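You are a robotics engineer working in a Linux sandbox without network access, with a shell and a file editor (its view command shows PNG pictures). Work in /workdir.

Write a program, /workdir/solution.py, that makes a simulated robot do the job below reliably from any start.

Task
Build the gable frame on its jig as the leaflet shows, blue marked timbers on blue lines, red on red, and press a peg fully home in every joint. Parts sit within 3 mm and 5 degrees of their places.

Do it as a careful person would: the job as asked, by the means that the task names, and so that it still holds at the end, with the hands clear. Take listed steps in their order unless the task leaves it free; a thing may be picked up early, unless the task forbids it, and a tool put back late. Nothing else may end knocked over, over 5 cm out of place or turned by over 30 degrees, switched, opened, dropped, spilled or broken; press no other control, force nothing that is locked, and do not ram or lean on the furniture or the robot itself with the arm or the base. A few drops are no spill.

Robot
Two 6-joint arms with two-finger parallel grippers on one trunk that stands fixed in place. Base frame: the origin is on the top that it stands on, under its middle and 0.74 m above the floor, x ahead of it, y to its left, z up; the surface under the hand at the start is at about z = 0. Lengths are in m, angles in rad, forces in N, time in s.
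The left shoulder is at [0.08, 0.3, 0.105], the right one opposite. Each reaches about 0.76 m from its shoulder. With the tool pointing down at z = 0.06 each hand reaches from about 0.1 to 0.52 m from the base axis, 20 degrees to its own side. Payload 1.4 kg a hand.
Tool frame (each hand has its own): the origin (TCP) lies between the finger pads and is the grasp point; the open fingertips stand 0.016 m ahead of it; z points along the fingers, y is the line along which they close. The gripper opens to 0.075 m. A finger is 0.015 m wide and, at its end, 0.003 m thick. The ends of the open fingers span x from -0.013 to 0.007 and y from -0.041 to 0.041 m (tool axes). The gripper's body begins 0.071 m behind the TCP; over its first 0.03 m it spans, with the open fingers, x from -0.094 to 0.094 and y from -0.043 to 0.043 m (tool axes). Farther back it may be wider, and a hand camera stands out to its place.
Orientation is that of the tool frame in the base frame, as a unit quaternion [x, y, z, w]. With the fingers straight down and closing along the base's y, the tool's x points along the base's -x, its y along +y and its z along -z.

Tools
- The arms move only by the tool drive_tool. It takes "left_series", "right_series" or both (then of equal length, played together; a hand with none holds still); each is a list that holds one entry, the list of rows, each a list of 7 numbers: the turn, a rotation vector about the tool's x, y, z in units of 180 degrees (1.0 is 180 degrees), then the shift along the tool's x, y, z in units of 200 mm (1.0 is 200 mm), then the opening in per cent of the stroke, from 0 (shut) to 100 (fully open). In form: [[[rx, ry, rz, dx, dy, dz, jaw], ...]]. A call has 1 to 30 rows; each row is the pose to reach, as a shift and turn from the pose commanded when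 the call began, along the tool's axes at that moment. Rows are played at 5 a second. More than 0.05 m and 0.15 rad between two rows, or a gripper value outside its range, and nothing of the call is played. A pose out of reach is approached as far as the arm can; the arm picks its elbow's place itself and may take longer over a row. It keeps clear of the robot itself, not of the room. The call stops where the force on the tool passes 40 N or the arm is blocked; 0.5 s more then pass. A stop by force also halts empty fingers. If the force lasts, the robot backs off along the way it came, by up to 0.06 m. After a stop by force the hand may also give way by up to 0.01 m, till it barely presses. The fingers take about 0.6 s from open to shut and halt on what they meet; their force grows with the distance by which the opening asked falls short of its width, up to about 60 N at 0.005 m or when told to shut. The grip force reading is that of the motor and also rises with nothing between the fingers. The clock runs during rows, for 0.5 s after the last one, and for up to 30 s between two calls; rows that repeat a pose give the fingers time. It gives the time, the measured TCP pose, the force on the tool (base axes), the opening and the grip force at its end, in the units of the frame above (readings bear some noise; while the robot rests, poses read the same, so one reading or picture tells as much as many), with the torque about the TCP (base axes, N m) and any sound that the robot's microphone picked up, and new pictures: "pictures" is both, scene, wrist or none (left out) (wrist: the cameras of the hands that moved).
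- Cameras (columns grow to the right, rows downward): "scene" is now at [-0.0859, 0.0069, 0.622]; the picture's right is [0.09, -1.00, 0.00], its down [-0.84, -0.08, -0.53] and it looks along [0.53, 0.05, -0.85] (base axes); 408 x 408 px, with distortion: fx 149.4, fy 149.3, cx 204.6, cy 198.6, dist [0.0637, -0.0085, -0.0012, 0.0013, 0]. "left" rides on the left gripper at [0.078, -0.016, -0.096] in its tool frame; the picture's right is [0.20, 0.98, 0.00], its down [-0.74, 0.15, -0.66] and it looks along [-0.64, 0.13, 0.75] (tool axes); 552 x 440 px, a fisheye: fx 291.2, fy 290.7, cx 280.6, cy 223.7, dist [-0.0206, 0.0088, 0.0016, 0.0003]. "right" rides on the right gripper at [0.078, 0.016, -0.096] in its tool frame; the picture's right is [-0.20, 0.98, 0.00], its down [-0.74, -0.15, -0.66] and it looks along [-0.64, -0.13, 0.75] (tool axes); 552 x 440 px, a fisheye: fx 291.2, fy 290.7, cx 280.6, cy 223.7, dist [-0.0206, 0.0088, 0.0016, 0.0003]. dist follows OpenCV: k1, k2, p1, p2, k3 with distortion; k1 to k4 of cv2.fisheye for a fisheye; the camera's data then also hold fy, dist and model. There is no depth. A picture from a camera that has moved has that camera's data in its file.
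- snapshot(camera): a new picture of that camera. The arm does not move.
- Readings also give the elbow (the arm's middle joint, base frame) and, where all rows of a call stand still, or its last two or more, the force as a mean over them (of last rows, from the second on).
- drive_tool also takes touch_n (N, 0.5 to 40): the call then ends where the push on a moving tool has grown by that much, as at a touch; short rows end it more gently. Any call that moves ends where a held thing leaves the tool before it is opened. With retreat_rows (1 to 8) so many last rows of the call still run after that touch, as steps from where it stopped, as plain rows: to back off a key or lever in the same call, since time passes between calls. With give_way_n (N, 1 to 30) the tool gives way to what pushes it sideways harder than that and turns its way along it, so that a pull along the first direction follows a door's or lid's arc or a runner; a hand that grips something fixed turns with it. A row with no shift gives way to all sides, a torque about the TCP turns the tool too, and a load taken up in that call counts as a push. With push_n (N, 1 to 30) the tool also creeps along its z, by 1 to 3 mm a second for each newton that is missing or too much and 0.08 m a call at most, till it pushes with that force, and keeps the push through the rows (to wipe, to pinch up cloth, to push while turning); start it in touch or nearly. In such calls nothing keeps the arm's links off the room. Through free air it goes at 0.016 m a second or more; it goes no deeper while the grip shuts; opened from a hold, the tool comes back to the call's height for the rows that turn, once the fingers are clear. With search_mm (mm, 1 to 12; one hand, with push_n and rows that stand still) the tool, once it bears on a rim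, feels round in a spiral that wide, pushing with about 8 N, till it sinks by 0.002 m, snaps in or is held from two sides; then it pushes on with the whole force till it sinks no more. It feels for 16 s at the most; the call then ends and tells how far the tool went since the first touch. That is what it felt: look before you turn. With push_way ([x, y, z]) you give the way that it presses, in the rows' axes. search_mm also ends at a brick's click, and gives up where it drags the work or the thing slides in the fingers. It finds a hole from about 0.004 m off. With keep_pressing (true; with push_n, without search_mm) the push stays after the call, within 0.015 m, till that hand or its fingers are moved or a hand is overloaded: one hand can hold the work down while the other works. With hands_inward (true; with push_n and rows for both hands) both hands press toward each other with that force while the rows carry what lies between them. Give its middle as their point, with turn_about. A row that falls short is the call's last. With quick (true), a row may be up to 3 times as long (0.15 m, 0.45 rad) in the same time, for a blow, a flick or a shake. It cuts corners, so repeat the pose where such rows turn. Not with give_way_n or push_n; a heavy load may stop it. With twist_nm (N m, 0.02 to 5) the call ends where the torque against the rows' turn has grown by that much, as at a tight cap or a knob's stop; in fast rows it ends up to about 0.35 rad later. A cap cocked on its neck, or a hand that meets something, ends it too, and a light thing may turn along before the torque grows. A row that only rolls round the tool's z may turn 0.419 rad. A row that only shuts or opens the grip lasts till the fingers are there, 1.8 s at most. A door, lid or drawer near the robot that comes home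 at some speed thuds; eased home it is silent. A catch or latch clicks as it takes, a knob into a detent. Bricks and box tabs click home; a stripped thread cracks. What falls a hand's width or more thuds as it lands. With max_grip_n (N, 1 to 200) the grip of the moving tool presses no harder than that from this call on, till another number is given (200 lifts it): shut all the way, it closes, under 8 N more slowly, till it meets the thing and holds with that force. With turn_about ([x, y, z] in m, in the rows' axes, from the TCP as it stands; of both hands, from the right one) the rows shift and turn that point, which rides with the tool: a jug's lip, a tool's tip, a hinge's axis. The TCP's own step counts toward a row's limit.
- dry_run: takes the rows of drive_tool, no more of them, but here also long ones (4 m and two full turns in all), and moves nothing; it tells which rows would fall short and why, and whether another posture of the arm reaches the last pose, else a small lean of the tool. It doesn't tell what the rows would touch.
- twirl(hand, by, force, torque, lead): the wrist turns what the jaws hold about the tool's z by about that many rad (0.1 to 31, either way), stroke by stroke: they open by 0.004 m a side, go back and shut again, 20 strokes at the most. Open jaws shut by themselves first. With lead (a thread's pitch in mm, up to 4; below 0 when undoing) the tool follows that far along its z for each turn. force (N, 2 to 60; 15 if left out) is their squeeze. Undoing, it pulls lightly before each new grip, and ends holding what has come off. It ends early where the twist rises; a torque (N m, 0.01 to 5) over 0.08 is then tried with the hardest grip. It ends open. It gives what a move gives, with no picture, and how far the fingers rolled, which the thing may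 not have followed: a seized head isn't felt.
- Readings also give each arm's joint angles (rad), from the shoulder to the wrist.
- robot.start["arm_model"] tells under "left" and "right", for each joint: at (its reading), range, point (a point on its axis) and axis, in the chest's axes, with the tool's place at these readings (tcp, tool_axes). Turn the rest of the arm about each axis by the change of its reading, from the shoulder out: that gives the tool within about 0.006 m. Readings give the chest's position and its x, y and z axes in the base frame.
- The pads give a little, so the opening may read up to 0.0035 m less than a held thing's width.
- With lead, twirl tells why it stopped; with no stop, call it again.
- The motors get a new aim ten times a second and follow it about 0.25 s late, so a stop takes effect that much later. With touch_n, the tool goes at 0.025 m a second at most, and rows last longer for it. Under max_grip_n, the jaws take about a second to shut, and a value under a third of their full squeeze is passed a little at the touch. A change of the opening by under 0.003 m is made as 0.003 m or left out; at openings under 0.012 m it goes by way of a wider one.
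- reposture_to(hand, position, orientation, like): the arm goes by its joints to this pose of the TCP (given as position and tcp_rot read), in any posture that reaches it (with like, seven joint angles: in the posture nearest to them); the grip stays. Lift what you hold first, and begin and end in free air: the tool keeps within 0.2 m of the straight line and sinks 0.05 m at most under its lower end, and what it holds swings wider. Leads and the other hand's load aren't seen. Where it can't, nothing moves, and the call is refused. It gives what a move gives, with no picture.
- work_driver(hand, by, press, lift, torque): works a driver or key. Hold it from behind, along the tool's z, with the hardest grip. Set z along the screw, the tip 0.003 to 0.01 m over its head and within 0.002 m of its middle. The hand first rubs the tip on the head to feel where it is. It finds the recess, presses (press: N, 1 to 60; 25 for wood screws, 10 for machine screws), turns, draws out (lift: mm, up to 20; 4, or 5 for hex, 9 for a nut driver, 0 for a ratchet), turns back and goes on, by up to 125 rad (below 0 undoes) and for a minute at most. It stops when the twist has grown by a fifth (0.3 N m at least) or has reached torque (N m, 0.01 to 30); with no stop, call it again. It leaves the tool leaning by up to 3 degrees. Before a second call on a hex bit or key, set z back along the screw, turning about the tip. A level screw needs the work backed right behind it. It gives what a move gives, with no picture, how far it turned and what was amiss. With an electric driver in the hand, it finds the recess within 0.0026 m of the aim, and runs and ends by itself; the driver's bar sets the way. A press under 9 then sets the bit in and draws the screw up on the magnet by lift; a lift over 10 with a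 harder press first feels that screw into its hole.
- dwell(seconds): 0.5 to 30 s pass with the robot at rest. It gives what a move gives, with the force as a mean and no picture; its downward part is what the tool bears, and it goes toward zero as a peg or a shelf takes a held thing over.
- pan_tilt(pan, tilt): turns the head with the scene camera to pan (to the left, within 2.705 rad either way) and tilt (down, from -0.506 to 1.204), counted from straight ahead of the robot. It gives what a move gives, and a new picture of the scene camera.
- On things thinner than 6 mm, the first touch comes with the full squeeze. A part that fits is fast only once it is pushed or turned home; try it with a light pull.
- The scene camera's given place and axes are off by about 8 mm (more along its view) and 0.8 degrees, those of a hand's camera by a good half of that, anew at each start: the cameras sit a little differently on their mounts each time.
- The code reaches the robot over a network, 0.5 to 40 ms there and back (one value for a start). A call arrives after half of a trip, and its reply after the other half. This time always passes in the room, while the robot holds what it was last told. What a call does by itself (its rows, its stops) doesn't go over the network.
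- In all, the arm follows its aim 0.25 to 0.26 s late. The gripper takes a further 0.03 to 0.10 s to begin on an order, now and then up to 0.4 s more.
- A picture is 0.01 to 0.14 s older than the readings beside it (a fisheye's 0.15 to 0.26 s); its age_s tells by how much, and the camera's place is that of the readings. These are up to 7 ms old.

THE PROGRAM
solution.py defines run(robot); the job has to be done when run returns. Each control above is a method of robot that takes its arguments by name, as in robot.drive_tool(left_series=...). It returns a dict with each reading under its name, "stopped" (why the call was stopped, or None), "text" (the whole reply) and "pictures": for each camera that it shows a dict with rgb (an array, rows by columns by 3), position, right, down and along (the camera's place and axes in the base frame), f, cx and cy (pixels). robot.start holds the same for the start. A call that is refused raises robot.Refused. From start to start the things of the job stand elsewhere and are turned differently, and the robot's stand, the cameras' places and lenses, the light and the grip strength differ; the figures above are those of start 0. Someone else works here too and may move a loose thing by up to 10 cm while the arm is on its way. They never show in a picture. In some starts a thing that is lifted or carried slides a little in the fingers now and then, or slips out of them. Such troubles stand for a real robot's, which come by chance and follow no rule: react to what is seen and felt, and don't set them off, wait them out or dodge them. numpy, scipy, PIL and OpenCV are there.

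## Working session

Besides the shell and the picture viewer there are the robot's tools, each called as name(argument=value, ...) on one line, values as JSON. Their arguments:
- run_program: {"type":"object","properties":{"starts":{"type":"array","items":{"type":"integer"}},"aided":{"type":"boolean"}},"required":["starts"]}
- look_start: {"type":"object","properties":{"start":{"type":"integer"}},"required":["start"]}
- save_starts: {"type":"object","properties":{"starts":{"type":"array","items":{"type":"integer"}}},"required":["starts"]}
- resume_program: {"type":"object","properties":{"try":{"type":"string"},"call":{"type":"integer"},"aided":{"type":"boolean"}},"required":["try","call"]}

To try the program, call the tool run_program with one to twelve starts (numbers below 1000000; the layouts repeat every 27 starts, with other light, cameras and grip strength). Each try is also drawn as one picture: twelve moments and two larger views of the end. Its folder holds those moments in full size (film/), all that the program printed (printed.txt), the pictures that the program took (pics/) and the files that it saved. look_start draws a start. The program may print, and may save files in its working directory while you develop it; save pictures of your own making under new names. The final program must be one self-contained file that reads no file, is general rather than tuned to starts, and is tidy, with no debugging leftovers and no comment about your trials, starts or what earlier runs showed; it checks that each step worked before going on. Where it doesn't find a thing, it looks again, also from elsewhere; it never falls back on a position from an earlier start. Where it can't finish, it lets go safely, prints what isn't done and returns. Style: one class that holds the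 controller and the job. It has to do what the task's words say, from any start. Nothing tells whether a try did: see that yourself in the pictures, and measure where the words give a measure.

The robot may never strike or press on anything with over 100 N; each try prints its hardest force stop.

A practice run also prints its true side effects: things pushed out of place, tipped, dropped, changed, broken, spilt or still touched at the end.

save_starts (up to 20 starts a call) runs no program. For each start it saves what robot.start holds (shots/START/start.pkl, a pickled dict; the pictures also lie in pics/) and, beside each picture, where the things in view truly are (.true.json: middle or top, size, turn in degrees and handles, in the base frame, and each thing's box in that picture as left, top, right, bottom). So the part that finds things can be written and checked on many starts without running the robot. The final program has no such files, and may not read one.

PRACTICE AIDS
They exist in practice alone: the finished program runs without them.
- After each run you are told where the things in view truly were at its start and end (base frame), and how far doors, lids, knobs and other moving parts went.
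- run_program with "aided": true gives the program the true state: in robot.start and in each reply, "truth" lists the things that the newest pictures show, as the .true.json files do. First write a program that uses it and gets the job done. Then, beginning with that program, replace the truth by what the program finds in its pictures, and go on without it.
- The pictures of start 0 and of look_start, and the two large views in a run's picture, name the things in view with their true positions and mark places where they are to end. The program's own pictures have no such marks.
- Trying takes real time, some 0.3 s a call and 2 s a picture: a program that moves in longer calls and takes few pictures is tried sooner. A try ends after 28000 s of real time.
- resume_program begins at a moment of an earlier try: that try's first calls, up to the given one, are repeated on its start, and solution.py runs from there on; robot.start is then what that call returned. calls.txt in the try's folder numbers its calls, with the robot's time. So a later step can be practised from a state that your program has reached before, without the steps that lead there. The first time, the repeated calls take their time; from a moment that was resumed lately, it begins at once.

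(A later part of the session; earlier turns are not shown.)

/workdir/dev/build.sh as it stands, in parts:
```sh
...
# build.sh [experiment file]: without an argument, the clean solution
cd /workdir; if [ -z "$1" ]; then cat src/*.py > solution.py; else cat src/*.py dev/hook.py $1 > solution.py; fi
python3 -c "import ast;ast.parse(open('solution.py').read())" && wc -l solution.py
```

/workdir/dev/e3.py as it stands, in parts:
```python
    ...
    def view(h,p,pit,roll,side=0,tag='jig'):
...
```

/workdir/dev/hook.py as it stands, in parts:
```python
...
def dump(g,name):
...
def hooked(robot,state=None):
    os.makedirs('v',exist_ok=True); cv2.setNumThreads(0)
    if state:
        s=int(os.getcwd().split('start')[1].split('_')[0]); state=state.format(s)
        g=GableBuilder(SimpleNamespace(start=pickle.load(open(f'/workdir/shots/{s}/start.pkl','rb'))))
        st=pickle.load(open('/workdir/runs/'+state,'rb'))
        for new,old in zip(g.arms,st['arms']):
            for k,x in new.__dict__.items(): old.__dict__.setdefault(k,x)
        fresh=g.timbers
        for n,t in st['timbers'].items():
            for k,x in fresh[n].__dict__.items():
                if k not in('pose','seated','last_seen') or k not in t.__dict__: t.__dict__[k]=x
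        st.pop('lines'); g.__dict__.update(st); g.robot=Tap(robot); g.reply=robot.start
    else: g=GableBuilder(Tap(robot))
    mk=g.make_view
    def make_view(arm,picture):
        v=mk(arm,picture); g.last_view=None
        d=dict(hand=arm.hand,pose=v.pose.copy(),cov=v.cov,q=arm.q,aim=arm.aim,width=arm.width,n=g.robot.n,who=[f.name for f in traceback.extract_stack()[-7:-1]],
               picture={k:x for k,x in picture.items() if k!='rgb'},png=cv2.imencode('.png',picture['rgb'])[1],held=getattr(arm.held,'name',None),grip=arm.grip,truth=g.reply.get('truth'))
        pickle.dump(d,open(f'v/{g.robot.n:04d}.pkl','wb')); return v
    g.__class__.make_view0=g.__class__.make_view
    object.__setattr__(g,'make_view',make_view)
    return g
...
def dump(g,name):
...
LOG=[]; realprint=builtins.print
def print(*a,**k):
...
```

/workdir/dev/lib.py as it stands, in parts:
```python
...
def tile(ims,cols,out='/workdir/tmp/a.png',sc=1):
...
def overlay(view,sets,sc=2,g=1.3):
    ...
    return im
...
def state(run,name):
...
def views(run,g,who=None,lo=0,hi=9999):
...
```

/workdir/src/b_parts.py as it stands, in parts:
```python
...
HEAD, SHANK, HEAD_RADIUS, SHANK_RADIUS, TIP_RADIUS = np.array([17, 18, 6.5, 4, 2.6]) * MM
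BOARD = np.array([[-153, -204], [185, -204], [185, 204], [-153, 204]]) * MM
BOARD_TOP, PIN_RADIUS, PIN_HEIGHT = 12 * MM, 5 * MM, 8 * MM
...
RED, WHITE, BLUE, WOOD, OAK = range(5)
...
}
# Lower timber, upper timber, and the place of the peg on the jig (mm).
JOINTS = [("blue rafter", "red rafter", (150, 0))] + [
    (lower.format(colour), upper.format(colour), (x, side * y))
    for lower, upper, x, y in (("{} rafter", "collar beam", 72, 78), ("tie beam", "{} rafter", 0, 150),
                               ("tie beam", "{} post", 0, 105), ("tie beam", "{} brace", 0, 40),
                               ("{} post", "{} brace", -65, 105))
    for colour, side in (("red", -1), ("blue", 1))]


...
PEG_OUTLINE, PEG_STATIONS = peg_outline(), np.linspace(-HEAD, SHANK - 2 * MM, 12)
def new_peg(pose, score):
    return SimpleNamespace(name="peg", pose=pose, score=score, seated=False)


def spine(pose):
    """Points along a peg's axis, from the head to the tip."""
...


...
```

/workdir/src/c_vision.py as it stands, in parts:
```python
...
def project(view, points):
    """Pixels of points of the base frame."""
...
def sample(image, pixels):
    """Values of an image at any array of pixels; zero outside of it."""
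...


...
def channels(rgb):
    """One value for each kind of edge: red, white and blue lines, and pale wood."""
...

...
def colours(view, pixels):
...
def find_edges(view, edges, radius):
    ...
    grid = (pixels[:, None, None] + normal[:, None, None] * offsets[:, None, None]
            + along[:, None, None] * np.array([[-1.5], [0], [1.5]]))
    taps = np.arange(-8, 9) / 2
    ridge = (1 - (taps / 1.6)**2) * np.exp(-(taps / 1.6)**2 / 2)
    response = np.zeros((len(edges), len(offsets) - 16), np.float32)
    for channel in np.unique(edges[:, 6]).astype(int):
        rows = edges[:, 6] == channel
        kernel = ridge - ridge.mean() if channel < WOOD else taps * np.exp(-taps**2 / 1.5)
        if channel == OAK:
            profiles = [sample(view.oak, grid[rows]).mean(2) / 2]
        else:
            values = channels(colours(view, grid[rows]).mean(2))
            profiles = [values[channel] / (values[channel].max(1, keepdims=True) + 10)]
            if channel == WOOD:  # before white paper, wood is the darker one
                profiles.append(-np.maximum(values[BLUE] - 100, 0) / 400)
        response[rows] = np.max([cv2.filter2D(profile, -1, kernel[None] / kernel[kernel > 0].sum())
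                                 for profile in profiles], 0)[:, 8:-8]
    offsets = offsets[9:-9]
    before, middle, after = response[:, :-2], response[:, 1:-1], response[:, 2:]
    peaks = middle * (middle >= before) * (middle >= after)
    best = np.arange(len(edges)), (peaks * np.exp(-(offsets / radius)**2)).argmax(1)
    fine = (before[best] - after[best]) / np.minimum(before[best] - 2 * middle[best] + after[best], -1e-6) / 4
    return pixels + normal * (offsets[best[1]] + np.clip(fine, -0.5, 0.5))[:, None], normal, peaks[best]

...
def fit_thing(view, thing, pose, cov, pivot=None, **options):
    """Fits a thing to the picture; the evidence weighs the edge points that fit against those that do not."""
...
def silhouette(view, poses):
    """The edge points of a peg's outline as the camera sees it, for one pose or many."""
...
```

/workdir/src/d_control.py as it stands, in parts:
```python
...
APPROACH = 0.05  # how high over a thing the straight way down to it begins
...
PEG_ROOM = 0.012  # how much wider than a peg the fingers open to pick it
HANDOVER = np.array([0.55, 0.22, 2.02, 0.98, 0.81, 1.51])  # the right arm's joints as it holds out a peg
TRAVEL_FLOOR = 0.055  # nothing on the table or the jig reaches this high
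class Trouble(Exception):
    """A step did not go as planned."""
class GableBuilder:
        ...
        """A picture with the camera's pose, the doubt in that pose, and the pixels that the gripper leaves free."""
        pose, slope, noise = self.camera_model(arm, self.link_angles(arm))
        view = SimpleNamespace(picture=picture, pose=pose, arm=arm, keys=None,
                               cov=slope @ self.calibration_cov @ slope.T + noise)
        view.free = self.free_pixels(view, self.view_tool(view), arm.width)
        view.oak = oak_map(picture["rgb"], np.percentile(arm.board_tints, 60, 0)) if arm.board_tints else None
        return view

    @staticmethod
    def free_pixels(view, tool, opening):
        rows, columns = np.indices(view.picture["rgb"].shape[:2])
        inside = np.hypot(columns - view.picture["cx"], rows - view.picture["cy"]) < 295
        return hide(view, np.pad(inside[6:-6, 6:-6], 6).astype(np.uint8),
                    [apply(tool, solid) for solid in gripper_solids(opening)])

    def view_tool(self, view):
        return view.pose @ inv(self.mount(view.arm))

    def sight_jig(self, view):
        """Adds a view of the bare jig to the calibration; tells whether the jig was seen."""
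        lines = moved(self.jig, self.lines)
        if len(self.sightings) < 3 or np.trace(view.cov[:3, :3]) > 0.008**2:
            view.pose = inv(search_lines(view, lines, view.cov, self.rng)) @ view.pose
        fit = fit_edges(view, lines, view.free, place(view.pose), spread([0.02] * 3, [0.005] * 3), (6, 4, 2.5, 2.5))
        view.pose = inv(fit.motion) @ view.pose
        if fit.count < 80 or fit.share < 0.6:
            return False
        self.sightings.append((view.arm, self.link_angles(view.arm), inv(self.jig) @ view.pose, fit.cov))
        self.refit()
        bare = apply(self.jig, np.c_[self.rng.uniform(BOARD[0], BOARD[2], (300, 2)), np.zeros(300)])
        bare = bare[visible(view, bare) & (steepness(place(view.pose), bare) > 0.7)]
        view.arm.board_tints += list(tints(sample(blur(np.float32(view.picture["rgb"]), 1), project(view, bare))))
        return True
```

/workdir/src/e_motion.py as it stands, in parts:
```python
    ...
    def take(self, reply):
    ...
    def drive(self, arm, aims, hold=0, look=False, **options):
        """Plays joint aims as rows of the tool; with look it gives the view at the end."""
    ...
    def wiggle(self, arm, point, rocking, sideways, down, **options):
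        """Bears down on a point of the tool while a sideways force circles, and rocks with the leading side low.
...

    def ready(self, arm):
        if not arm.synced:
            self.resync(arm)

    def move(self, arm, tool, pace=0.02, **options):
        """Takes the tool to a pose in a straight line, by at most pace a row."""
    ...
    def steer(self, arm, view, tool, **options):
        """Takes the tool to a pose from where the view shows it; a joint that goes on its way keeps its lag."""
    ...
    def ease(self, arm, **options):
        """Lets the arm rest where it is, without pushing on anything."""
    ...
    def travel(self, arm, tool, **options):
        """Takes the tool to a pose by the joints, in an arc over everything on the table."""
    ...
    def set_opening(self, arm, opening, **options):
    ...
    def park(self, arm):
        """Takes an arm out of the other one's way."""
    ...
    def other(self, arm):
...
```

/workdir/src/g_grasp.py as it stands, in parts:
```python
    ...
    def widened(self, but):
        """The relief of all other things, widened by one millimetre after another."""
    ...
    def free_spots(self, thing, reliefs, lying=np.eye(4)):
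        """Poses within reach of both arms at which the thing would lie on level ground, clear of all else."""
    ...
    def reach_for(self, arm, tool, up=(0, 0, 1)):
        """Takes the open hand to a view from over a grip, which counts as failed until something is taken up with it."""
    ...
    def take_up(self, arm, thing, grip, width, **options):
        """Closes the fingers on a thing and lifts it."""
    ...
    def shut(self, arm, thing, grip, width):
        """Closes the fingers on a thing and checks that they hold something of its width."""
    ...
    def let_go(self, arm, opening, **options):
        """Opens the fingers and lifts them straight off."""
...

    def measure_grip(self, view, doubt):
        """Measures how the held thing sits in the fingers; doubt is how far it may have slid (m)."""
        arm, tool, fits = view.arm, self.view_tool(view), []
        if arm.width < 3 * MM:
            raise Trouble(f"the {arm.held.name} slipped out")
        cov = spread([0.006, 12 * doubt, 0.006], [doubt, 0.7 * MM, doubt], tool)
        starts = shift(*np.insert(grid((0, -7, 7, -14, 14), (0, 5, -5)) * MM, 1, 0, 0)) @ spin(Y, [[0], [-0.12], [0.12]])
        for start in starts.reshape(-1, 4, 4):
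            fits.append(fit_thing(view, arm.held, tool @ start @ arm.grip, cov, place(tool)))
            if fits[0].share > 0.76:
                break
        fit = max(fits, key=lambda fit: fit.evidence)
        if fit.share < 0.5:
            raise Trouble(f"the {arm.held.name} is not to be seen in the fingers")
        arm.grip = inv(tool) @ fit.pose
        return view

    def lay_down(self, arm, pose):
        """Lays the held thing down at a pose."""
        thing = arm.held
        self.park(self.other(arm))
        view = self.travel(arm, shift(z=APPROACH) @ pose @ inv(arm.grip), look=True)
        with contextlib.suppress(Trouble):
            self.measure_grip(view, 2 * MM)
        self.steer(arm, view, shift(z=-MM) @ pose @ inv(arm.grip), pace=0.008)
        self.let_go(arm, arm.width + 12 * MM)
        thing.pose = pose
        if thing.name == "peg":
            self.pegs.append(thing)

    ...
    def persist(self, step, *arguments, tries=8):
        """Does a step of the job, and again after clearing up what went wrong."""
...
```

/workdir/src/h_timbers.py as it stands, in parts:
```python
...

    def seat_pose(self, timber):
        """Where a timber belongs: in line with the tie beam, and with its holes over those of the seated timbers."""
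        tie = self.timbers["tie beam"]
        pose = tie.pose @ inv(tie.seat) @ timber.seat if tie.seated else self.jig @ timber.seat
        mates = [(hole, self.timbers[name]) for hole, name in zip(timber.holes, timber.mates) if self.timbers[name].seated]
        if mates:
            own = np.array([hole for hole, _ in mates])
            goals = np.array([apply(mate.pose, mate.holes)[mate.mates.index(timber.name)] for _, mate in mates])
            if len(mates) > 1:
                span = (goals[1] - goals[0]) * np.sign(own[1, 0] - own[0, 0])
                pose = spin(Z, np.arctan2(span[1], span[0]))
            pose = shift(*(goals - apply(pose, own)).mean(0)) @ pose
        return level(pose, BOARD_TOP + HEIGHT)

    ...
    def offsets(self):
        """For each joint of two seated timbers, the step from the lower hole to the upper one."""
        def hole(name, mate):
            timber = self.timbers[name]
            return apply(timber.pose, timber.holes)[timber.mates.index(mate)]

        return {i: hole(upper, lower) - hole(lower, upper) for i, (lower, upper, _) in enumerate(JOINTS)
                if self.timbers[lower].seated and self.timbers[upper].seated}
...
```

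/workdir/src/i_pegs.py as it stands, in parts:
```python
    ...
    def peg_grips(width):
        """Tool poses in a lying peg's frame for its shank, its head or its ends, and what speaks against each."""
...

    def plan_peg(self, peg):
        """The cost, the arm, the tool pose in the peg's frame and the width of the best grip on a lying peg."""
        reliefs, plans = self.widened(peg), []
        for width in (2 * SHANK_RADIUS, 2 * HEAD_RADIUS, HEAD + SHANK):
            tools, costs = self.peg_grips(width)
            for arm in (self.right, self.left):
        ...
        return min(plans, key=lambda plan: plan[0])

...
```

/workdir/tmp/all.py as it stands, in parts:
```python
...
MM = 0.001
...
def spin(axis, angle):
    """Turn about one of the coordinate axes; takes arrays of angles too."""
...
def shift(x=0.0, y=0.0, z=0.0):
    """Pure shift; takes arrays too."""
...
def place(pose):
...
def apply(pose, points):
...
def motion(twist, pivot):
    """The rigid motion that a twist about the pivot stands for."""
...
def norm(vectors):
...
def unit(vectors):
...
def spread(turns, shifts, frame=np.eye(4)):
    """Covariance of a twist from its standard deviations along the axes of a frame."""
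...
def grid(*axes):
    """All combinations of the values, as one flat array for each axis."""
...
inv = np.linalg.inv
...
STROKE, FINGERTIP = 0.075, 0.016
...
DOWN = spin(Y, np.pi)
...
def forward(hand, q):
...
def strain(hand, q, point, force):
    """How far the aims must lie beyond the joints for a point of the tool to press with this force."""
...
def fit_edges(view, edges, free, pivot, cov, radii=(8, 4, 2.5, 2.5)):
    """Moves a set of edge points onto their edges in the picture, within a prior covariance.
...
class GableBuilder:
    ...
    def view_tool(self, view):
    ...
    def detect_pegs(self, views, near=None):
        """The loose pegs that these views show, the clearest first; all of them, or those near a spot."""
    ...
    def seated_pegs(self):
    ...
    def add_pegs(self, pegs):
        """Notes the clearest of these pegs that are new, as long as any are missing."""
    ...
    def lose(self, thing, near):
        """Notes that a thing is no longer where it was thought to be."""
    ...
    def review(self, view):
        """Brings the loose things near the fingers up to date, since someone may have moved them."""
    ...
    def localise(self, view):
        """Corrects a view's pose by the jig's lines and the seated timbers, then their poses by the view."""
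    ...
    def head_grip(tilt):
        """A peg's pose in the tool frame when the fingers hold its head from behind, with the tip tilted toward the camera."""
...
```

View /workdir/tmp/a.png

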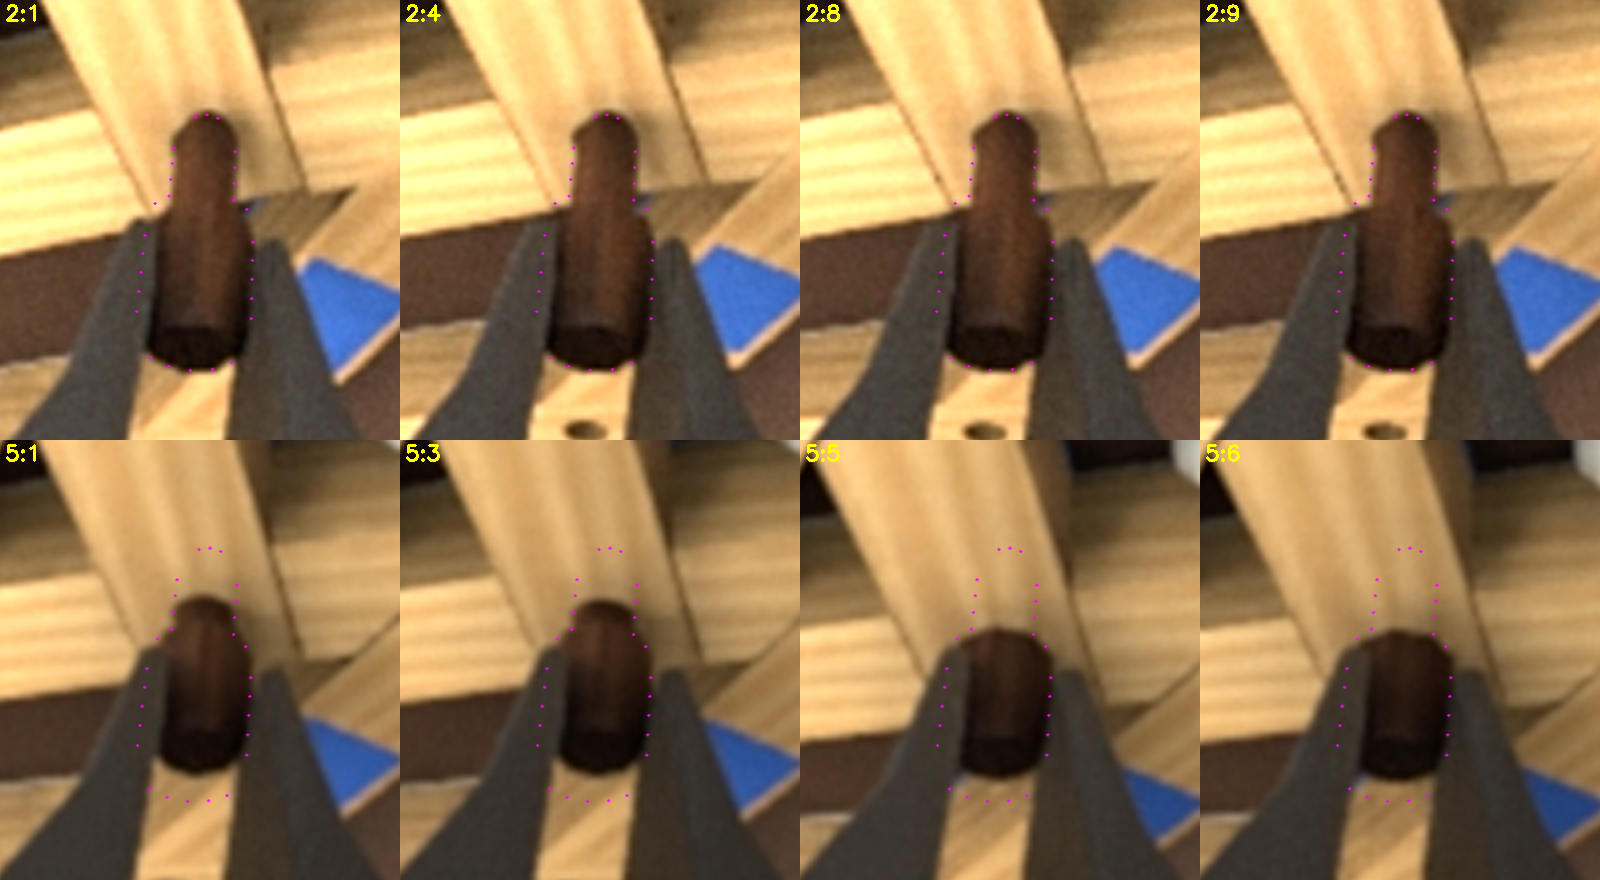

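```bash
cd /workdir
python3 - <<'E'
import re
def sub(f,a,b,n=1):
    s=open(f).read(); assert s.count(a)>=1,(f,a); open(f,'w').write(s.replace(a,b) if n==0 else s.replace(a,b,n))
sub('src/b_parts.py','''# Lower timber, upper timber, and the place of the peg on the jig (mm).
JOINTS = [("blue rafter", "red rafter", (150, 0))] + [
    (lower.format(colour), upper.format(colour), (x, side * y))
    for lower, upper, x, y in (("{} rafter", "collar beam", 72, 78), ("tie beam", "{} rafter", 0, 150),
                               ("tie beam", "{} post", 0, 105), ("tie beam", "{} brace", 0, 40),
                               ("{} post", "{} brace", -65, 105))
    for colour, side in (("red", -1), ("blue", 1))]
''','''# Lower timber, upper timber, and the place of the peg on the jig (mm); the joints with the most play come last.
JOINTS = [(lower.format(colour), upper.format(colour), (x, side * y))
          for lower, upper, x, y in (("tie beam", "{} rafter", 0, 150), ("{} rafter", "collar beam", 72, 78),
                                     ("tie beam", "{} brace", 0, 40), ("{} post", "{} brace", -65, 105),
                                     ("tie beam", "{} post", 0, 105))
          for colour, side in (("red", -1), ("blue", 1))] + [("blue rafter", "red rafter", (150, 0))]
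''')
sub('src/b_parts.py','''    return SimpleNamespace(name="peg", pose=pose, score=score, seated=False)
''','''    return SimpleNamespace(name="peg", pose=pose, score=score, seated=False, joint=None)


def standing(peg):
    return peg.pose[2, 2] < -0.95
''')
sub('src/c_vision.py','''        if channel == OAK:
            profiles = [sample(view.oak, grid[rows]).mean(2) / 2]
        else:
            values = channels(colours(view, grid[rows]).mean(2))
''','''        values = channels(colours(view, grid[rows]).mean(2))
        if channel == OAK:  # in the gripper's shadow, a peg is merely dark
            profiles = [sample(view.oak, grid[rows]).mean(2) / 2, -np.log(values[WOOD] + 8) / 3]
        else:
''')
E
cat > tmp/t34.py <<'E'
exec(open('/workdir/dev/lib.py').read())
def measure(g,v,grip):
    tool=g.view_tool(v);peg=new_peg(None,1)
    tip=tool@grip@shift(z=SHANK); ray=unit(place(tip)-place(v.pose))
    axes=np.eye(4);axes[:3,:3]=np.c_[unit(np.cross(tool[:3,1],ray)),tool[:3,1],ray]
    cov=spread([.02,.1,.02],[2*MM,.7*MM,.01*MM],axes)
    fits=[]
    for pitch,across in grid((0,-.15,.15,-.3,.3),(0,-3*MM,3*MM)).T:
        st=motion(np.r_[pitch*axes[:3,1],across*axes[:3,0]],place(tip))
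        fits.append(fit_thing(v,peg,st@tool@grip,cov,place(tip),radii=(5,3,2.5)))
    f=max(fits,key=lambda f:f.evidence)
    print(v.n,f.count,round(f.share,2),inv(tool)[:3,:3]@f.pose[:3,2],place(inv(tool)@f.pose@shift(z=SHANK))*1e3,[x.count for x in fits])
    return f
ims=[]
for run in ('019_start2','020_start5'):
    g=state(run,'in.pkl')
    for v in views(run,g,None,1,4):
        f=measure(g,v,g.head_grip(.26))
        im=overlay(v,[(silhouette(v,f.pose),(0,255,255))],4,1.8);c=(project(v,place(g.view_tool(v)@shift(z=.022)))*4).astype(int)
        ims.append(im[c[1]-220:c[1]+220,c[0]-200:c[0]+200].copy())
tile(ims,4)
E
python3 tmp/t34.py
```

```text
1 13 0.93 [0.191 0.001 0.982] [ 3.443 -0.42  38.626] [11, 11, 7, 11, 13, 4, 10, 10, 7, 10, 12, 4, 11, 5, 9]
2 11 0.85 [0.194 0.004 0.981] [ 3.589 -0.495 38.426] [11, 8, 3, 11, 11, 4, 9, 9, 7, 8, 10, 6, 8, 8, 9]
3 12 0.8 [0.516 0.004 0.857] [ 6.948 -0.292 40.359] [9, 9, 8, 8, 10, 7, 10, 9, 10, 8, 8, 9, 9, 8, 12]
4 11 0.73 [0.239 0.001 0.971] [ 4.505 -0.114 38.937] [11, 7, 8, 9, 6, 10, 6, 8, 10, 10, 7, 8, 6, 5, 10]
1 12 0.8 [0.17  0.005 0.985] [ 6.282 -0.939 40.135] [8, 3, 12, 12, 3, 12, 7, 4, 8, 11, 7, 11, 6, 2, 7]
2 10 0.67 [0.128 0.007 0.992] [ 5.387 -0.634 39.825] [7, 2, 10, 10, 4, 9, 7, 2, 6, 10, 8, 8, 8, 2, 7]
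3 8 0.62 [-0.056  0.002  0.998] [ 1.992 -0.183 37.624] [8, 3, 9, 8, 3, 9, 5, 2, 6, 7, 8, 10, 5, 4, 4]
4 8 0.62 [-0.059  0.003  0.998] [ 1.911 -0.216 37.573] [6, 4, 7, 9, 4, 8, 6, 3, 8, 8, 8, 8, 5, 3, 6]
```

View /workdir/tmp/a.png

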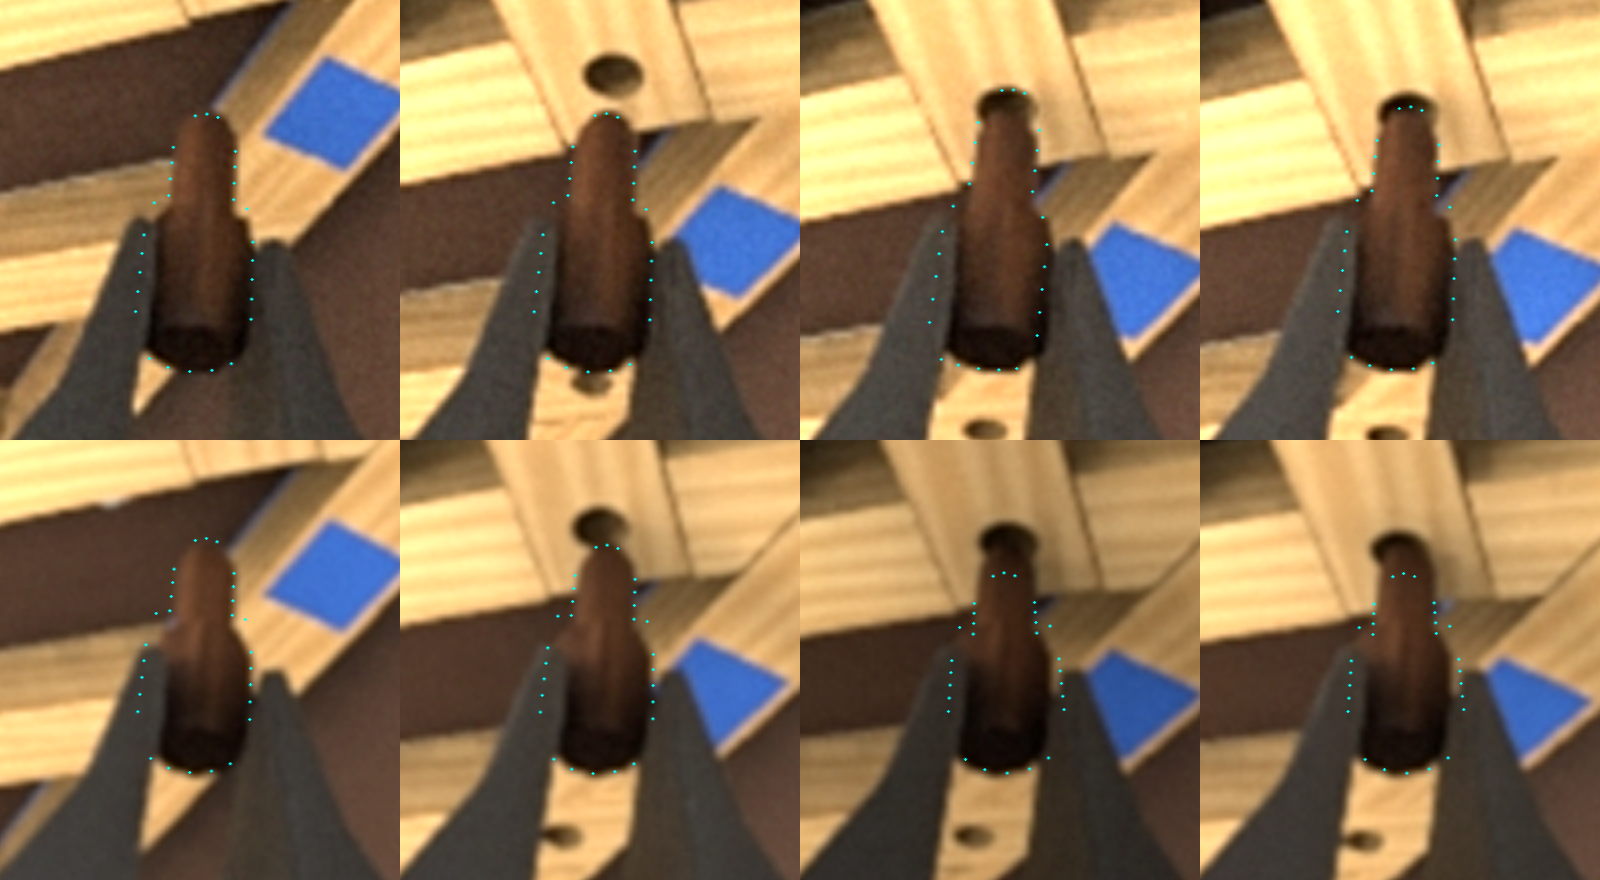

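```bash
cd /workdir; cat > tmp/ed.py <<'E'
def sub(f,a,b):
    f='/workdir/'+f; s=open(f).read(); assert s.count(a)==1,(f,s.count(a),a); open(f,'w').write(s.replace(a,b))
E
python3 - <<'E'
exec(open('/workdir/tmp/ed.py').read())
sub('src/b_parts.py','''BOARD = np''','''TIP = np.array([0, 0, SHANK])
BOARD = np''')
sub('src/d_control.py','''HANDOVER =''','''HEAD_TILTS = (0.26, 0.4, 0.55, 0.7)  # of the tool against a peg that it holds by the head
HANDOVER =''')
sub('src/e_motion.py','''    def ready(self, arm):''','''    def bear(self, arm, point, force):
        """Bears straight down with a point of the tool."""
        self.ready(arm)
        arm.want, arm.way = arm.q, np.zeros(6)
        self.drive(arm, np.linspace(arm.aim, arm.q + strain(arm.hand, arm.q, point, [0, 0, -force]), 5)[1:], hold=2)

    def ready(self, arm):''')
sub('src/g_grasp.py','''        if arm.width < 3 * MM:
            raise Trouble(f"the {arm.held.name} slipped out")
        cov = spread([0.006, 12 * doubt, 0.006], [doubt, 0.7 * MM, doubt], tool)
''','''        self.check_hold(arm)
        cov = spread([0.006, 12 * doubt, 0.006], [doubt, 0.7 * MM, doubt], tool)
''')
sub('src/g_grasp.py','''    def measure_grip(self, view, doubt):
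        """Measures how the held thing sits''','''    @staticmethod
    def check_hold(arm):
        if arm.width < 3 * MM:
            raise Trouble(f"the {arm.held.name} slipped out")

    def measure_grip(self, view, doubt):
        """Measures how the held timber sits''')
sub('src/g_grasp.py','''        with contextlib.suppress(Trouble):
            self.measure_grip(view, 2 * MM)
''','''        self.check_hold(arm)
        if thing.name != "peg":
            with contextlib.suppress(Trouble):
                self.measure_grip(view, 2 * MM)
''')
sub('src/h_timbers.py','''    def seat_pose(self, timber):
        """Where a timber belongs: in line with the tie beam, and with its holes over those of the seated timbers."""
        tie =''','''    def hole(self, name, mate):
        """The middle of the hole at which a timber meets another."""
        timber = self.timbers[name]
        return apply(timber.pose, timber.holes)[timber.mates.index(mate)]

    def seat_pose(self, timber):
        """Where a timber belongs: in line with the tie beam, and with its holes over those of the seated timbers."""
        tie =''')
sub('src/h_timbers.py','''        mates = [(hole, self.timbers[name]) for hole, name in zip(timber.holes, timber.mates) if self.timbers[name].seated]
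        if mates:
            own = np.array([hole for hole, _ in mates])
            goals = np.array([apply(mate.pose, mate.holes)[mate.mates.index(timber.name)] for _, mate in mates])
''','''        mates = [name for name in timber.mates if self.timbers[name].seated]
        if mates:
            own = timber.holes[[timber.mates.index(name) for name in mates]]
            goals = np.array([self.hole(name, timber.name) for name in mates])
''')
sub('src/h_timbers.py','''        def hole(name, mate):
            timber = self.timbers[name]
            return apply(timber.pose, timber.holes)[timber.mates.index(mate)]

        return {i: hole(upper, lower) - hole(lower, upper) for''','''        return {i: self.hole(upper, lower) - self.hole(lower, upper) for''')
s=open('src/i_pegs.py').read()
s=s[:s.index('    def plan_peg(')]+'''    @staticmethod
    def head_grip(tilt):
        """A peg's pose in the tool frame when the fingers hold its head from behind, with the tip tilted toward the camera."""
        return shift(-1.5 * MM, 0, FINGERTIP) @ spin(Y, tilt) @ shift(z=4 * MM + 7 * MM * np.abs(np.sin(tilt)))

    def plan_head_grip(self, arm, poses, reliefs, tilts=HEAD_TILTS):
        """For each pose of a standing peg and each tilt, the least cost of holding its head, and the turn for that."""
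        turns = np.arange(0, 2 * np.pi, 0.1)
        tools = poses[:, None, None] @ spin(Z, turns) @ inv(self.head_grip(np.array(tilts)))[:, None]
        bend, roll = np.moveaxis(np.nan_to_num(self.joints(arm, tools)[..., 4:]), -1, 0)
        costs = self.costs(arm, tools, [2 * HEAD_RADIUS + PEG_ROOM], reliefs) + 4 * bend**2 + roll**2 / 2
        return costs.min(-1) + (np.array(tilts) / 0.4)**2, turns[costs.argmin(-1)]

    def plan_peg(self, peg):
        """The cost, the arm, the tool pose in the peg's frame and the width of the best grip on a peg."""
        reliefs, plans = self.widened(peg), []
        for arm in (self.right, self.left):
            if standing(peg):
                homes = np.array([self.home(joint) for joint in ([peg.joint] if peg.joint else self.open_joints())])
                costs, turns = self.plan_head_grip(arm, np.r_[peg.pose[None], homes], reliefs)
                total = costs[0] + costs[1:].min(0)
                tool = spin(Z, turns[0, total.argmin()]) @ inv(self.head_grip(HEAD_TILTS[total.argmin()]))
                plans.append((total.min(), arm, tool, 2 * HEAD_RADIUS))
                continue
            for width in (2 * SHANK_RADIUS, 2 * HEAD_RADIUS, HEAD + SHANK):
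                tools, costs = self.peg_grips(width)
                total = self.costs(arm, peg.pose @ tools, [width, width + PEG_ROOM], reliefs) + costs
                total += 0 if arm is self.right and width == 2 * SHANK_RADIUS else 5
                plans.append((total.min(), arm, tools[total.argmin()], width))
        return min(plans, key=lambda plan: plan[0])

    def pick_peg(self, arm, peg, tool, width):
        """Takes up a peg with the tool at this pose in the peg's frame."""
        planned = peg.pose
        view = self.reach_for(arm, planned @ tool)
        self.review(view)
        self.lose(peg, place(planned))
        self.add_pegs([new for new in self.detect_pegs([view], place(planned)) if new.score > 0.62])
        same = [new for new in self.pegs if not new.joint and norm(spine(new.pose) - spine(planned)).max() < 7 * MM]
        if not same:
            raise Trouble("a peg has moved")
        peg, arm.opening = same[0], width + PEG_ROOM
        view = self.steer(arm, view, shift(z=0.018) @ peg.pose @ tool, pace=0.008, look=True)
        if not standing(peg):
            peg.pose = fit_thing(view, peg, peg.pose, spread([0.003, 0.003, 0.05], [MM, MM, 0.1 * MM]), radii=(5, 3, 2.5)).pose
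        self.steer(arm, view, shift(z=0 if standing(peg) else -1.5 * MM) @ peg.pose @ tool, pace=0.005)
        self.take_up(arm, peg, inv(tool), width)
        print('   picked', self.robot.n, round(float(peg.score), 2), arm.width)

    def lay_handy(self, arm):
        """Lays the held peg down where the right hand gets a good grip on its shank."""
        reliefs, (tools, costs) = self.widened(arm.held), self.peg_grips(2 * SHANK_RADIUS)
        poses = self.free_spots(arm.held, reliefs, spin(Y, np.pi / 2))
        total = self.costs(arm, poses @ inv(arm.grip), [arm.width + PEG_ROOM], reliefs)
        total += 3 * norm(place(poses) - place(self.tool(arm)))
        total += self.costs(self.right, poses[:, None] @ tools[np.argsort(costs)[:4]], [2 * SHANK_RADIUS + PEG_ROOM], reliefs).min(1)
        if np.isinf(total.min()):
            raise Trouble("there is no handy place for a peg")
        self.lay_down(arm, poses[total.argmin()])

    def hand_over(self, tilt):
        """The right hand holds out a peg by its shank, and the left one takes it by the head."""
        left, right, peg, grip = self.left, self.right, self.right.held, self.head_grip(tilt)
        across = unit(np.cross(right.grip[:3, 2], [0, 0, 1]))
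        right.grip[:3, :2] = np.c_[np.cross(across, right.grip[:3, 2]), across]
        self.travel(right, forward("right", HANDOVER) @ shift(7 * MM, 0, 10 * MM) @ spin(Y, -np.pi / 2) @ inv(right.grip))
        self.check_hold(right)
        left.opening, tool = 0.03, self.tool(right) @ right.grip @ spin(Z, np.pi / 2) @ inv(grip)
        view = self.travel(left, tool @ shift(z=-APPROACH), look=True)
        self.steer(left, view, tool, pace=0.008)
        self.shut(left, peg, grip, 2 * HEAD_RADIUS)
        self.set_opening(right, 0.03)
        right.held = None
        self.move(left, self.tool(left, left.want) @ shift(z=-APPROACH), pace=0.012)
        print('   handed', self.robot.n, left.width)

    # ---- driving pegs home

    def open_joints(self):
        return [joint for joint in JOINTS if joint not in [peg.joint for peg in self.pegs]]

    def home(self, joint):
        """The pose of a peg that is home in a joint."""
        return shift(*self.hole(joint[1], joint[0])) @ DOWN

    def measure_peg(self, view):
        """Measures how a peg that is held by the head sits in the fingers, save for its tip's distance from the camera."""
        arm, tool = view.arm, self.view_tool(view)
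        tip, axes = apply(tool @ arm.grip, TIP[None])[0], tool.copy()
        axes[:3, 2] = unit(tip - place(view.pose))
        axes[:3, 0] = unit(np.cross(axes[:3, 1], axes[:3, 2]))
        cov = spread([0.02, 0.1, 0.02], [2 * MM, 0.7 * MM, 0.01 * MM], axes)
        fits = [fit_thing(view, arm.held, motion(np.r_[pitch * axes[:3, 1], across * axes[:3, 0]], tip) @ tool @ arm.grip,
                          cov, tip, radii=(5, 3, 2.5))
                for pitch, across in grid((0, -0.15, 0.15, -0.3, 0.3), (0, -3 * MM, 3 * MM)).T]
        fit = max(fits, key=lambda fit: fit.evidence)
        if fit.share > 0.55:
            arm.grip = inv(tool) @ fit.pose
        print('    measured', self.robot.n, fit.count, round(fit.share, 2), arm.grip[0, 2].round(2), apply(arm.grip, TIP[None])[0] * 1e3)

    def peg_error(self, view):
        """Adds to the view the held peg's tip, how far that is off its hole, and how high over its home."""
        self.check_hold(view.arm)
        view.tip = apply(self.view_tool(self.localise(view)) @ view.arm.grip, TIP[None])[0]
        miss = view.tip - apply(self.home(view.arm.held.joint), TIP[None])[0]
        view.off, view.high = norm(miss[:2]), miss[2]
        print('    ', self.robot.n, (miss * 1e3).round(1), self.reply[view.arm.hand + '_contact_force'])
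        return view

    def enter_hole(self, arm, turn):
        """Steers the held peg's tip into its hole; where it lands on the rim, that tells its distance from the camera."""
        def goal(high):
            return shift(z=high) @ self.home(arm.held.joint) @ spin(Z, turn) @ inv(arm.grip)

        self.park(self.other(arm))
        view = self.travel(arm, goal(SHANK + 0.03), look=True)
        for attempt in range(8):
            self.measure_peg(self.peg_error(view))
            for _ in range(4 if attempt else 2):
                view = self.peg_error(self.steer(arm, view, goal(SHANK + (4 if attempt else 7) * MM), pace=0.006, look=True))
                if view.off < MM:
                    break
            view = self.peg_error(self.steer(arm, view, goal(SHANK / 2), pace=0.004, look=True, push=(place(arm.grip), 2)))
            if view.high < SHANK - 5.5 * MM:
                return
            ray = unit(view.tip - place(view.pose))
            arm.grip = shift(*(SHANK - view.high) / ray[2] * ray @ self.view_tool(view)[:3, :3]) @ arm.grip
            arm.want = arm.q
            view = self.steer(arm, view, goal(SHANK + 0.016), pace=0.008, look=True)
        raise Trouble("a peg does not find its hole")

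    def press_peg(self, arm):
        """Presses the held peg home, works the timbers into line where it sticks, lets go and looks how it sits."""
        peg, tip = arm.held, apply(arm.grip, TIP[None])[0]
        for attempt in range(6):
            for force in (26, 31 + attempt, 32 + attempt):
                self.bear(arm, tip, force)
                print('     bear', self.reply[arm.hand + '_contact_force'], self.reply[arm.hand + '_position'])
            view = self.peg_error(self.ease(arm, look=True))
            if view.high < 4 * MM:
                break
            print('    wiggle')
            self.wiggle(arm, tip, np.diag([0.05, 0.05, 0]), 3.5 + 0.7 * attempt, 4)
        view = self.let_go(arm, 2 * HEAD_RADIUS + PEG_ROOM, look=True)
        peg.pose = self.home(peg.joint)
        self.pegs.append(peg)
        self.check_peg(self.localise(view), peg)

    def check_peg(self, view, peg):
        """Measures how far a peg stands out of its joint."""
        home = self.home(peg.joint)
        fits = [fit_edges(view, silhouette(view, shift(z=high) @ home)[PEG_OUTLINE[:, 2] <= 0], view.free, place(home),
                          spread([0.005] * 3, [0.3 * MM, 0.3 * MM, 2 * MM]), (3, 2.5, 2.5)) for high in np.arange(0, 14, 2) * MM]
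        best = np.argmax([fit.count for fit in fits])
        peg.pose = fits[best].motion @ shift(z=2 * MM * best) @ home
        print('  checked', self.robot.n, [fit.count for fit in fits], round(fits[best].share, 2), (place(peg.pose) - place(home)) * 1e3)
        peg.seated = True

    def fit_peg(self):
        """Brings one more peg home."""
        done = len(self.seated_pegs())
        while len(self.seated_pegs()) == done:
            plans = [(self.plan_peg(peg), peg) for peg in self.pegs if not peg.seated]
            (cost, arm, tool, width), peg = min(plans, key=lambda plan: plan[0][0] - 20 * standing(plan[1]))
            print('peg', self.robot.n, round(cost, 1), arm.hand, width, place(peg.pose) * 1e3, inv(tool)[:3, 2])
            if np.isinf(cost):
                raise Trouble("no grip suits a peg")
            upright_peg = standing(peg)
            self.pick_peg(arm, peg, tool, width)
            if upright_peg:
                joints, tilts = self.open_joints(), [np.arcsin(arm.grip[0, 2])]
            elif arm is self.right and width == 2 * SHANK_RADIUS:
                joints, tilts, arm = self.open_joints()[:1], HEAD_TILTS, self.left
            else:
                self.lay_handy(arm)
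                continue
            costs, turns = self.plan_head_grip(arm, np.array([self.home(joint) for joint in joints]), self.widened(None), tilts)
            joint, tilt = np.unravel_index(costs.argmin(), costs.shape)
            print('   joint', joints[joint], tilts[tilt], costs.min().round(1))
            if arm.held is None:
                self.hand_over(tilts[tilt])
            arm.held.joint = joints[joint]
            self.enter_hole(arm, turns[joint, tilt])
            self.press_peg(arm)
'''
open('src/i_pegs.py','w').write(s)
sub('src/g_grasp.py','''        thing = arm.held
        self.park(self.other(arm))
        view = self.travel(arm, shift(z=APPROACH) @ pose''','''        thing = arm.held
        thing.joint = None
        self.park(self.other(arm))
        view = self.travel(arm, shift(z=APPROACH) @ pose''')
sub('dev/hook.py','''        st.pop('lines');''','''        for p in st['pegs']: p.__dict__.setdefault('joint',None)
        st.pop('lines');''')
E
cat > dev/x9.py <<'E'
def run(robot):
    g=hooked(robot,'015_start{}/t7.pkl'); g.take(robot.start)
    g.pegs=sorted(g.pegs,key=lambda p:-p.score)[:11]
    try:
        for i in range(3):
            g.persist(g.fit_peg,tries=2); dump(g,f'p{i}.pkl')
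    except Trouble as e: print('GAVE UP',e)
    realprint(''.join(LOG))
E
dev/build.sh dev/x9.py; cat dev/fake.py
```

```text
1820 solution.py
# kinematic stand-in for the robot, to catch plain bugs before a real try
import sys,pickle,os
os.makedirs('/workdir/tmp/fake',exist_ok=True);os.chdir('/workdir/tmp/fake')
exec(compile(open('/workdir/solution.py').read(),'/workdir/solution.py','exec'))
class Fake:
    class Refused(Exception): pass
    def __init__(s,n):
        s.start=pickle.load(open(f'/workdir/shots/{n}/start.pkl','rb'));s.cur=dict(s.start);s.cur['stopped']=None;s.cur['text']='';s.T={}
        for h in SIDE:
            T=shift(*s.start[h+'_position']);T[:3,:3]=Rotation.from_quat(s.start[h+'_tcp_rot']).as_matrix();s.T[h]=T
    def out(s):
        for h,T in s.T.items(): s.cur[h+'_position']=list(T[:3,3]);s.cur[h+'_tcp_rot']=list(Rotation.from_matrix(T[:3,:3]).as_quat())
        return dict(s.cur)
    def reposture_to(s,hand,position,orientation):
        T=shift(*position);T[:3,:3]=Rotation.from_quat(orientation).as_matrix();s.T[hand]=T;return s.out()
    def drive_tool(s,**k):
        for h in SIDE:
            if h+'_series' in k:
                r=np.array(k[h+'_series'][0]);assert len(r)<=30
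                M=shift(*(r[:,3:6]*.2).T);M[:,:3,:3]=Rotation.from_rotvec(r[:,:3]*np.pi).as_matrix();M=np.concatenate([np.eye(4)[None],M]);d=twist_between(M[:-1],M[1:])
                assert norm(d[:,:3]).max()<.15 and norm(d[:,3:]).max()<.05
                s.T[h]=s.T[h]@M[-1];s.cur['clock']+=len(r)*.2+.5;s.cur[h+'_grip_width']=r[-1,6]*.00075
        return s.out()
GableBuilder.sight_jig=lambda s,v:(print(v.arm.hand,place(s.view_tool(v)),v.arm.q),True)[1]
run(Fake(int(sys.argv[1])))
```

resume_program(try="015_start2", call=156)

```text
start 2: the program ran to its end; ended at 526 s after 31 calls; force stops 0; side effects: none; picture: runs/023_start2/film.png
truly, at the start (base frame, m): tie beam middle [0.358, 0.317, 0.01], turned 1.0 degrees; collar beam middle [0.255, 0.578, 0.01], turned 79.0 degrees; blue marked post middle [0.123, 0.514, 0.01], turned 12.0 degrees; blue marked brace middle [0.235, -0.211, 0.01], turned 0.0 degrees; blue marked rafter middle [0.275, -0.17, 0.01], turned 0.0 degrees; red marked post middle [0.406, -0.214, 0.01], turned -4.0 degrees; red marked brace middle [0.476, 0.465, 0.01], turned 18.0 degrees; red marked rafter middle [0.239, 0.4, 0.01], turned -14.0 degrees; oak peg middle [0.456, -0.154, 0.007], turned 91.0 degrees; oak peg middle [-0.004, -0.198, 0.007], turned -41.0 degrees; oak peg middle [0.502, -0.373, 0.007], turned -125.0 degrees; oak peg middle [0.085, -0.066, 0.007], turned 155.0 degrees; oak peg middle [0.425, -0.373, 0.007], turned 2.0 degrees; oak peg middle [0.504, -0.267, 0.007], turned -10.0 degrees; oak peg middle [0.355, -0.392, 0.007], turned 163.0 degrees; oak peg middle [0.233, -0.402, 0.007], turned -68.0 degrees
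truly, at the end (base frame, m): tie beam middle [0.269, 0.079, 0.022], turned -90.0 degrees; collar beam middle [0.342, 0.058, 0.025], turned -89.0 degrees; blue marked post middle [0.206, 0.185, 0.022], turned 0.0 degrees; blue marked brace middle [0.236, 0.152, 0.022], turned -45.0 degrees; blue marked rafter middle [0.332, 0.167, 0.022], turned -44.0 degrees; red marked post middle [0.206, -0.025, 0.022], turned -1.0 degrees; red marked brace middle [0.236, 0.007, 0.022], turned 44.0 degrees; red marked rafter middle [0.333, -0.035, 0.029], turned 45.0 degrees; oak peg middle [0.456, -0.154, 0.007], turned 91.0 degrees; oak peg middle [-0.004, -0.198, 0.007], turned -41.0 degrees; oak peg middle [0.155, -0.387, 0.007], turned -5.0 degrees; oak peg middle [0.502, -0.373, 0.007], turned -125.0 degrees; oak peg middle [0.085, -0.066, 0.007], turned 155.0 degrees; oak peg middle [0.425, -0.373, 0.007], turned 2.0 degrees; oak peg middle [0.504, -0.267, 0.007], turned -10.0 degrees; oak peg middle [0.281, -0.408, 0.006], turned -87.0 degrees
peg 0 0.7 right 0.008 [ 235.03  -399.785    6.5  ] [-1.  0.  0.]
   picked 6 0.96 0.0067
   joint ('tie beam', 'red rafter', (0, -150)) 0.26 1.1
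   handed 12 0.0115
     14 [ 1.4 -0.3 47.2] [-2.7, 4.4, -2.6]
    measured 14 12 0.86 0.21 [ 3.366 -0.031 38.657]
     15 [ 0.5  0.3 23.6] [1.2, -1.4, 0.4]
     16 [-1.4  2.4 14.1] [3.7, -4.6, 9.1]
     17 [-1.  -0.3 32.5] [-3.0, 4.7, -2.1]
    measured 17 12 0.92 0.13 [ 5.545 -0.317 33.966]
     18 [ 0.2  0.1 23. ] [-2.1, 5.9, -1.2]
     19 [ 0.1 -0.3 13.3] [-0.1, 0.4, 7.6]
     20 [-0.9  1.2 29.9] [-3.1, 6.0, -2.5]
    measured 20 9 0.75 -0.05 [ 6.441 -1.389 27.493]
TROUBLE the jig is not where it was 21
saved trouble21.pkl at call 21 clock 505.1 cpu 8
peg 29 0.7 right 0.008 [ 356.8  -387.79    6.5 ] [1. 0. 0.]
TROUBLE a peg has moved 31
saved trouble31.pkl at call 31 clock 526.4 cpu 12
GAVE UP a peg has moved
```

```bash
cd /workdir; python3 tmp/t32.py 023_start2:trouble21:14,15,16,17,18,19,20,21
```

```text
(no output)
```

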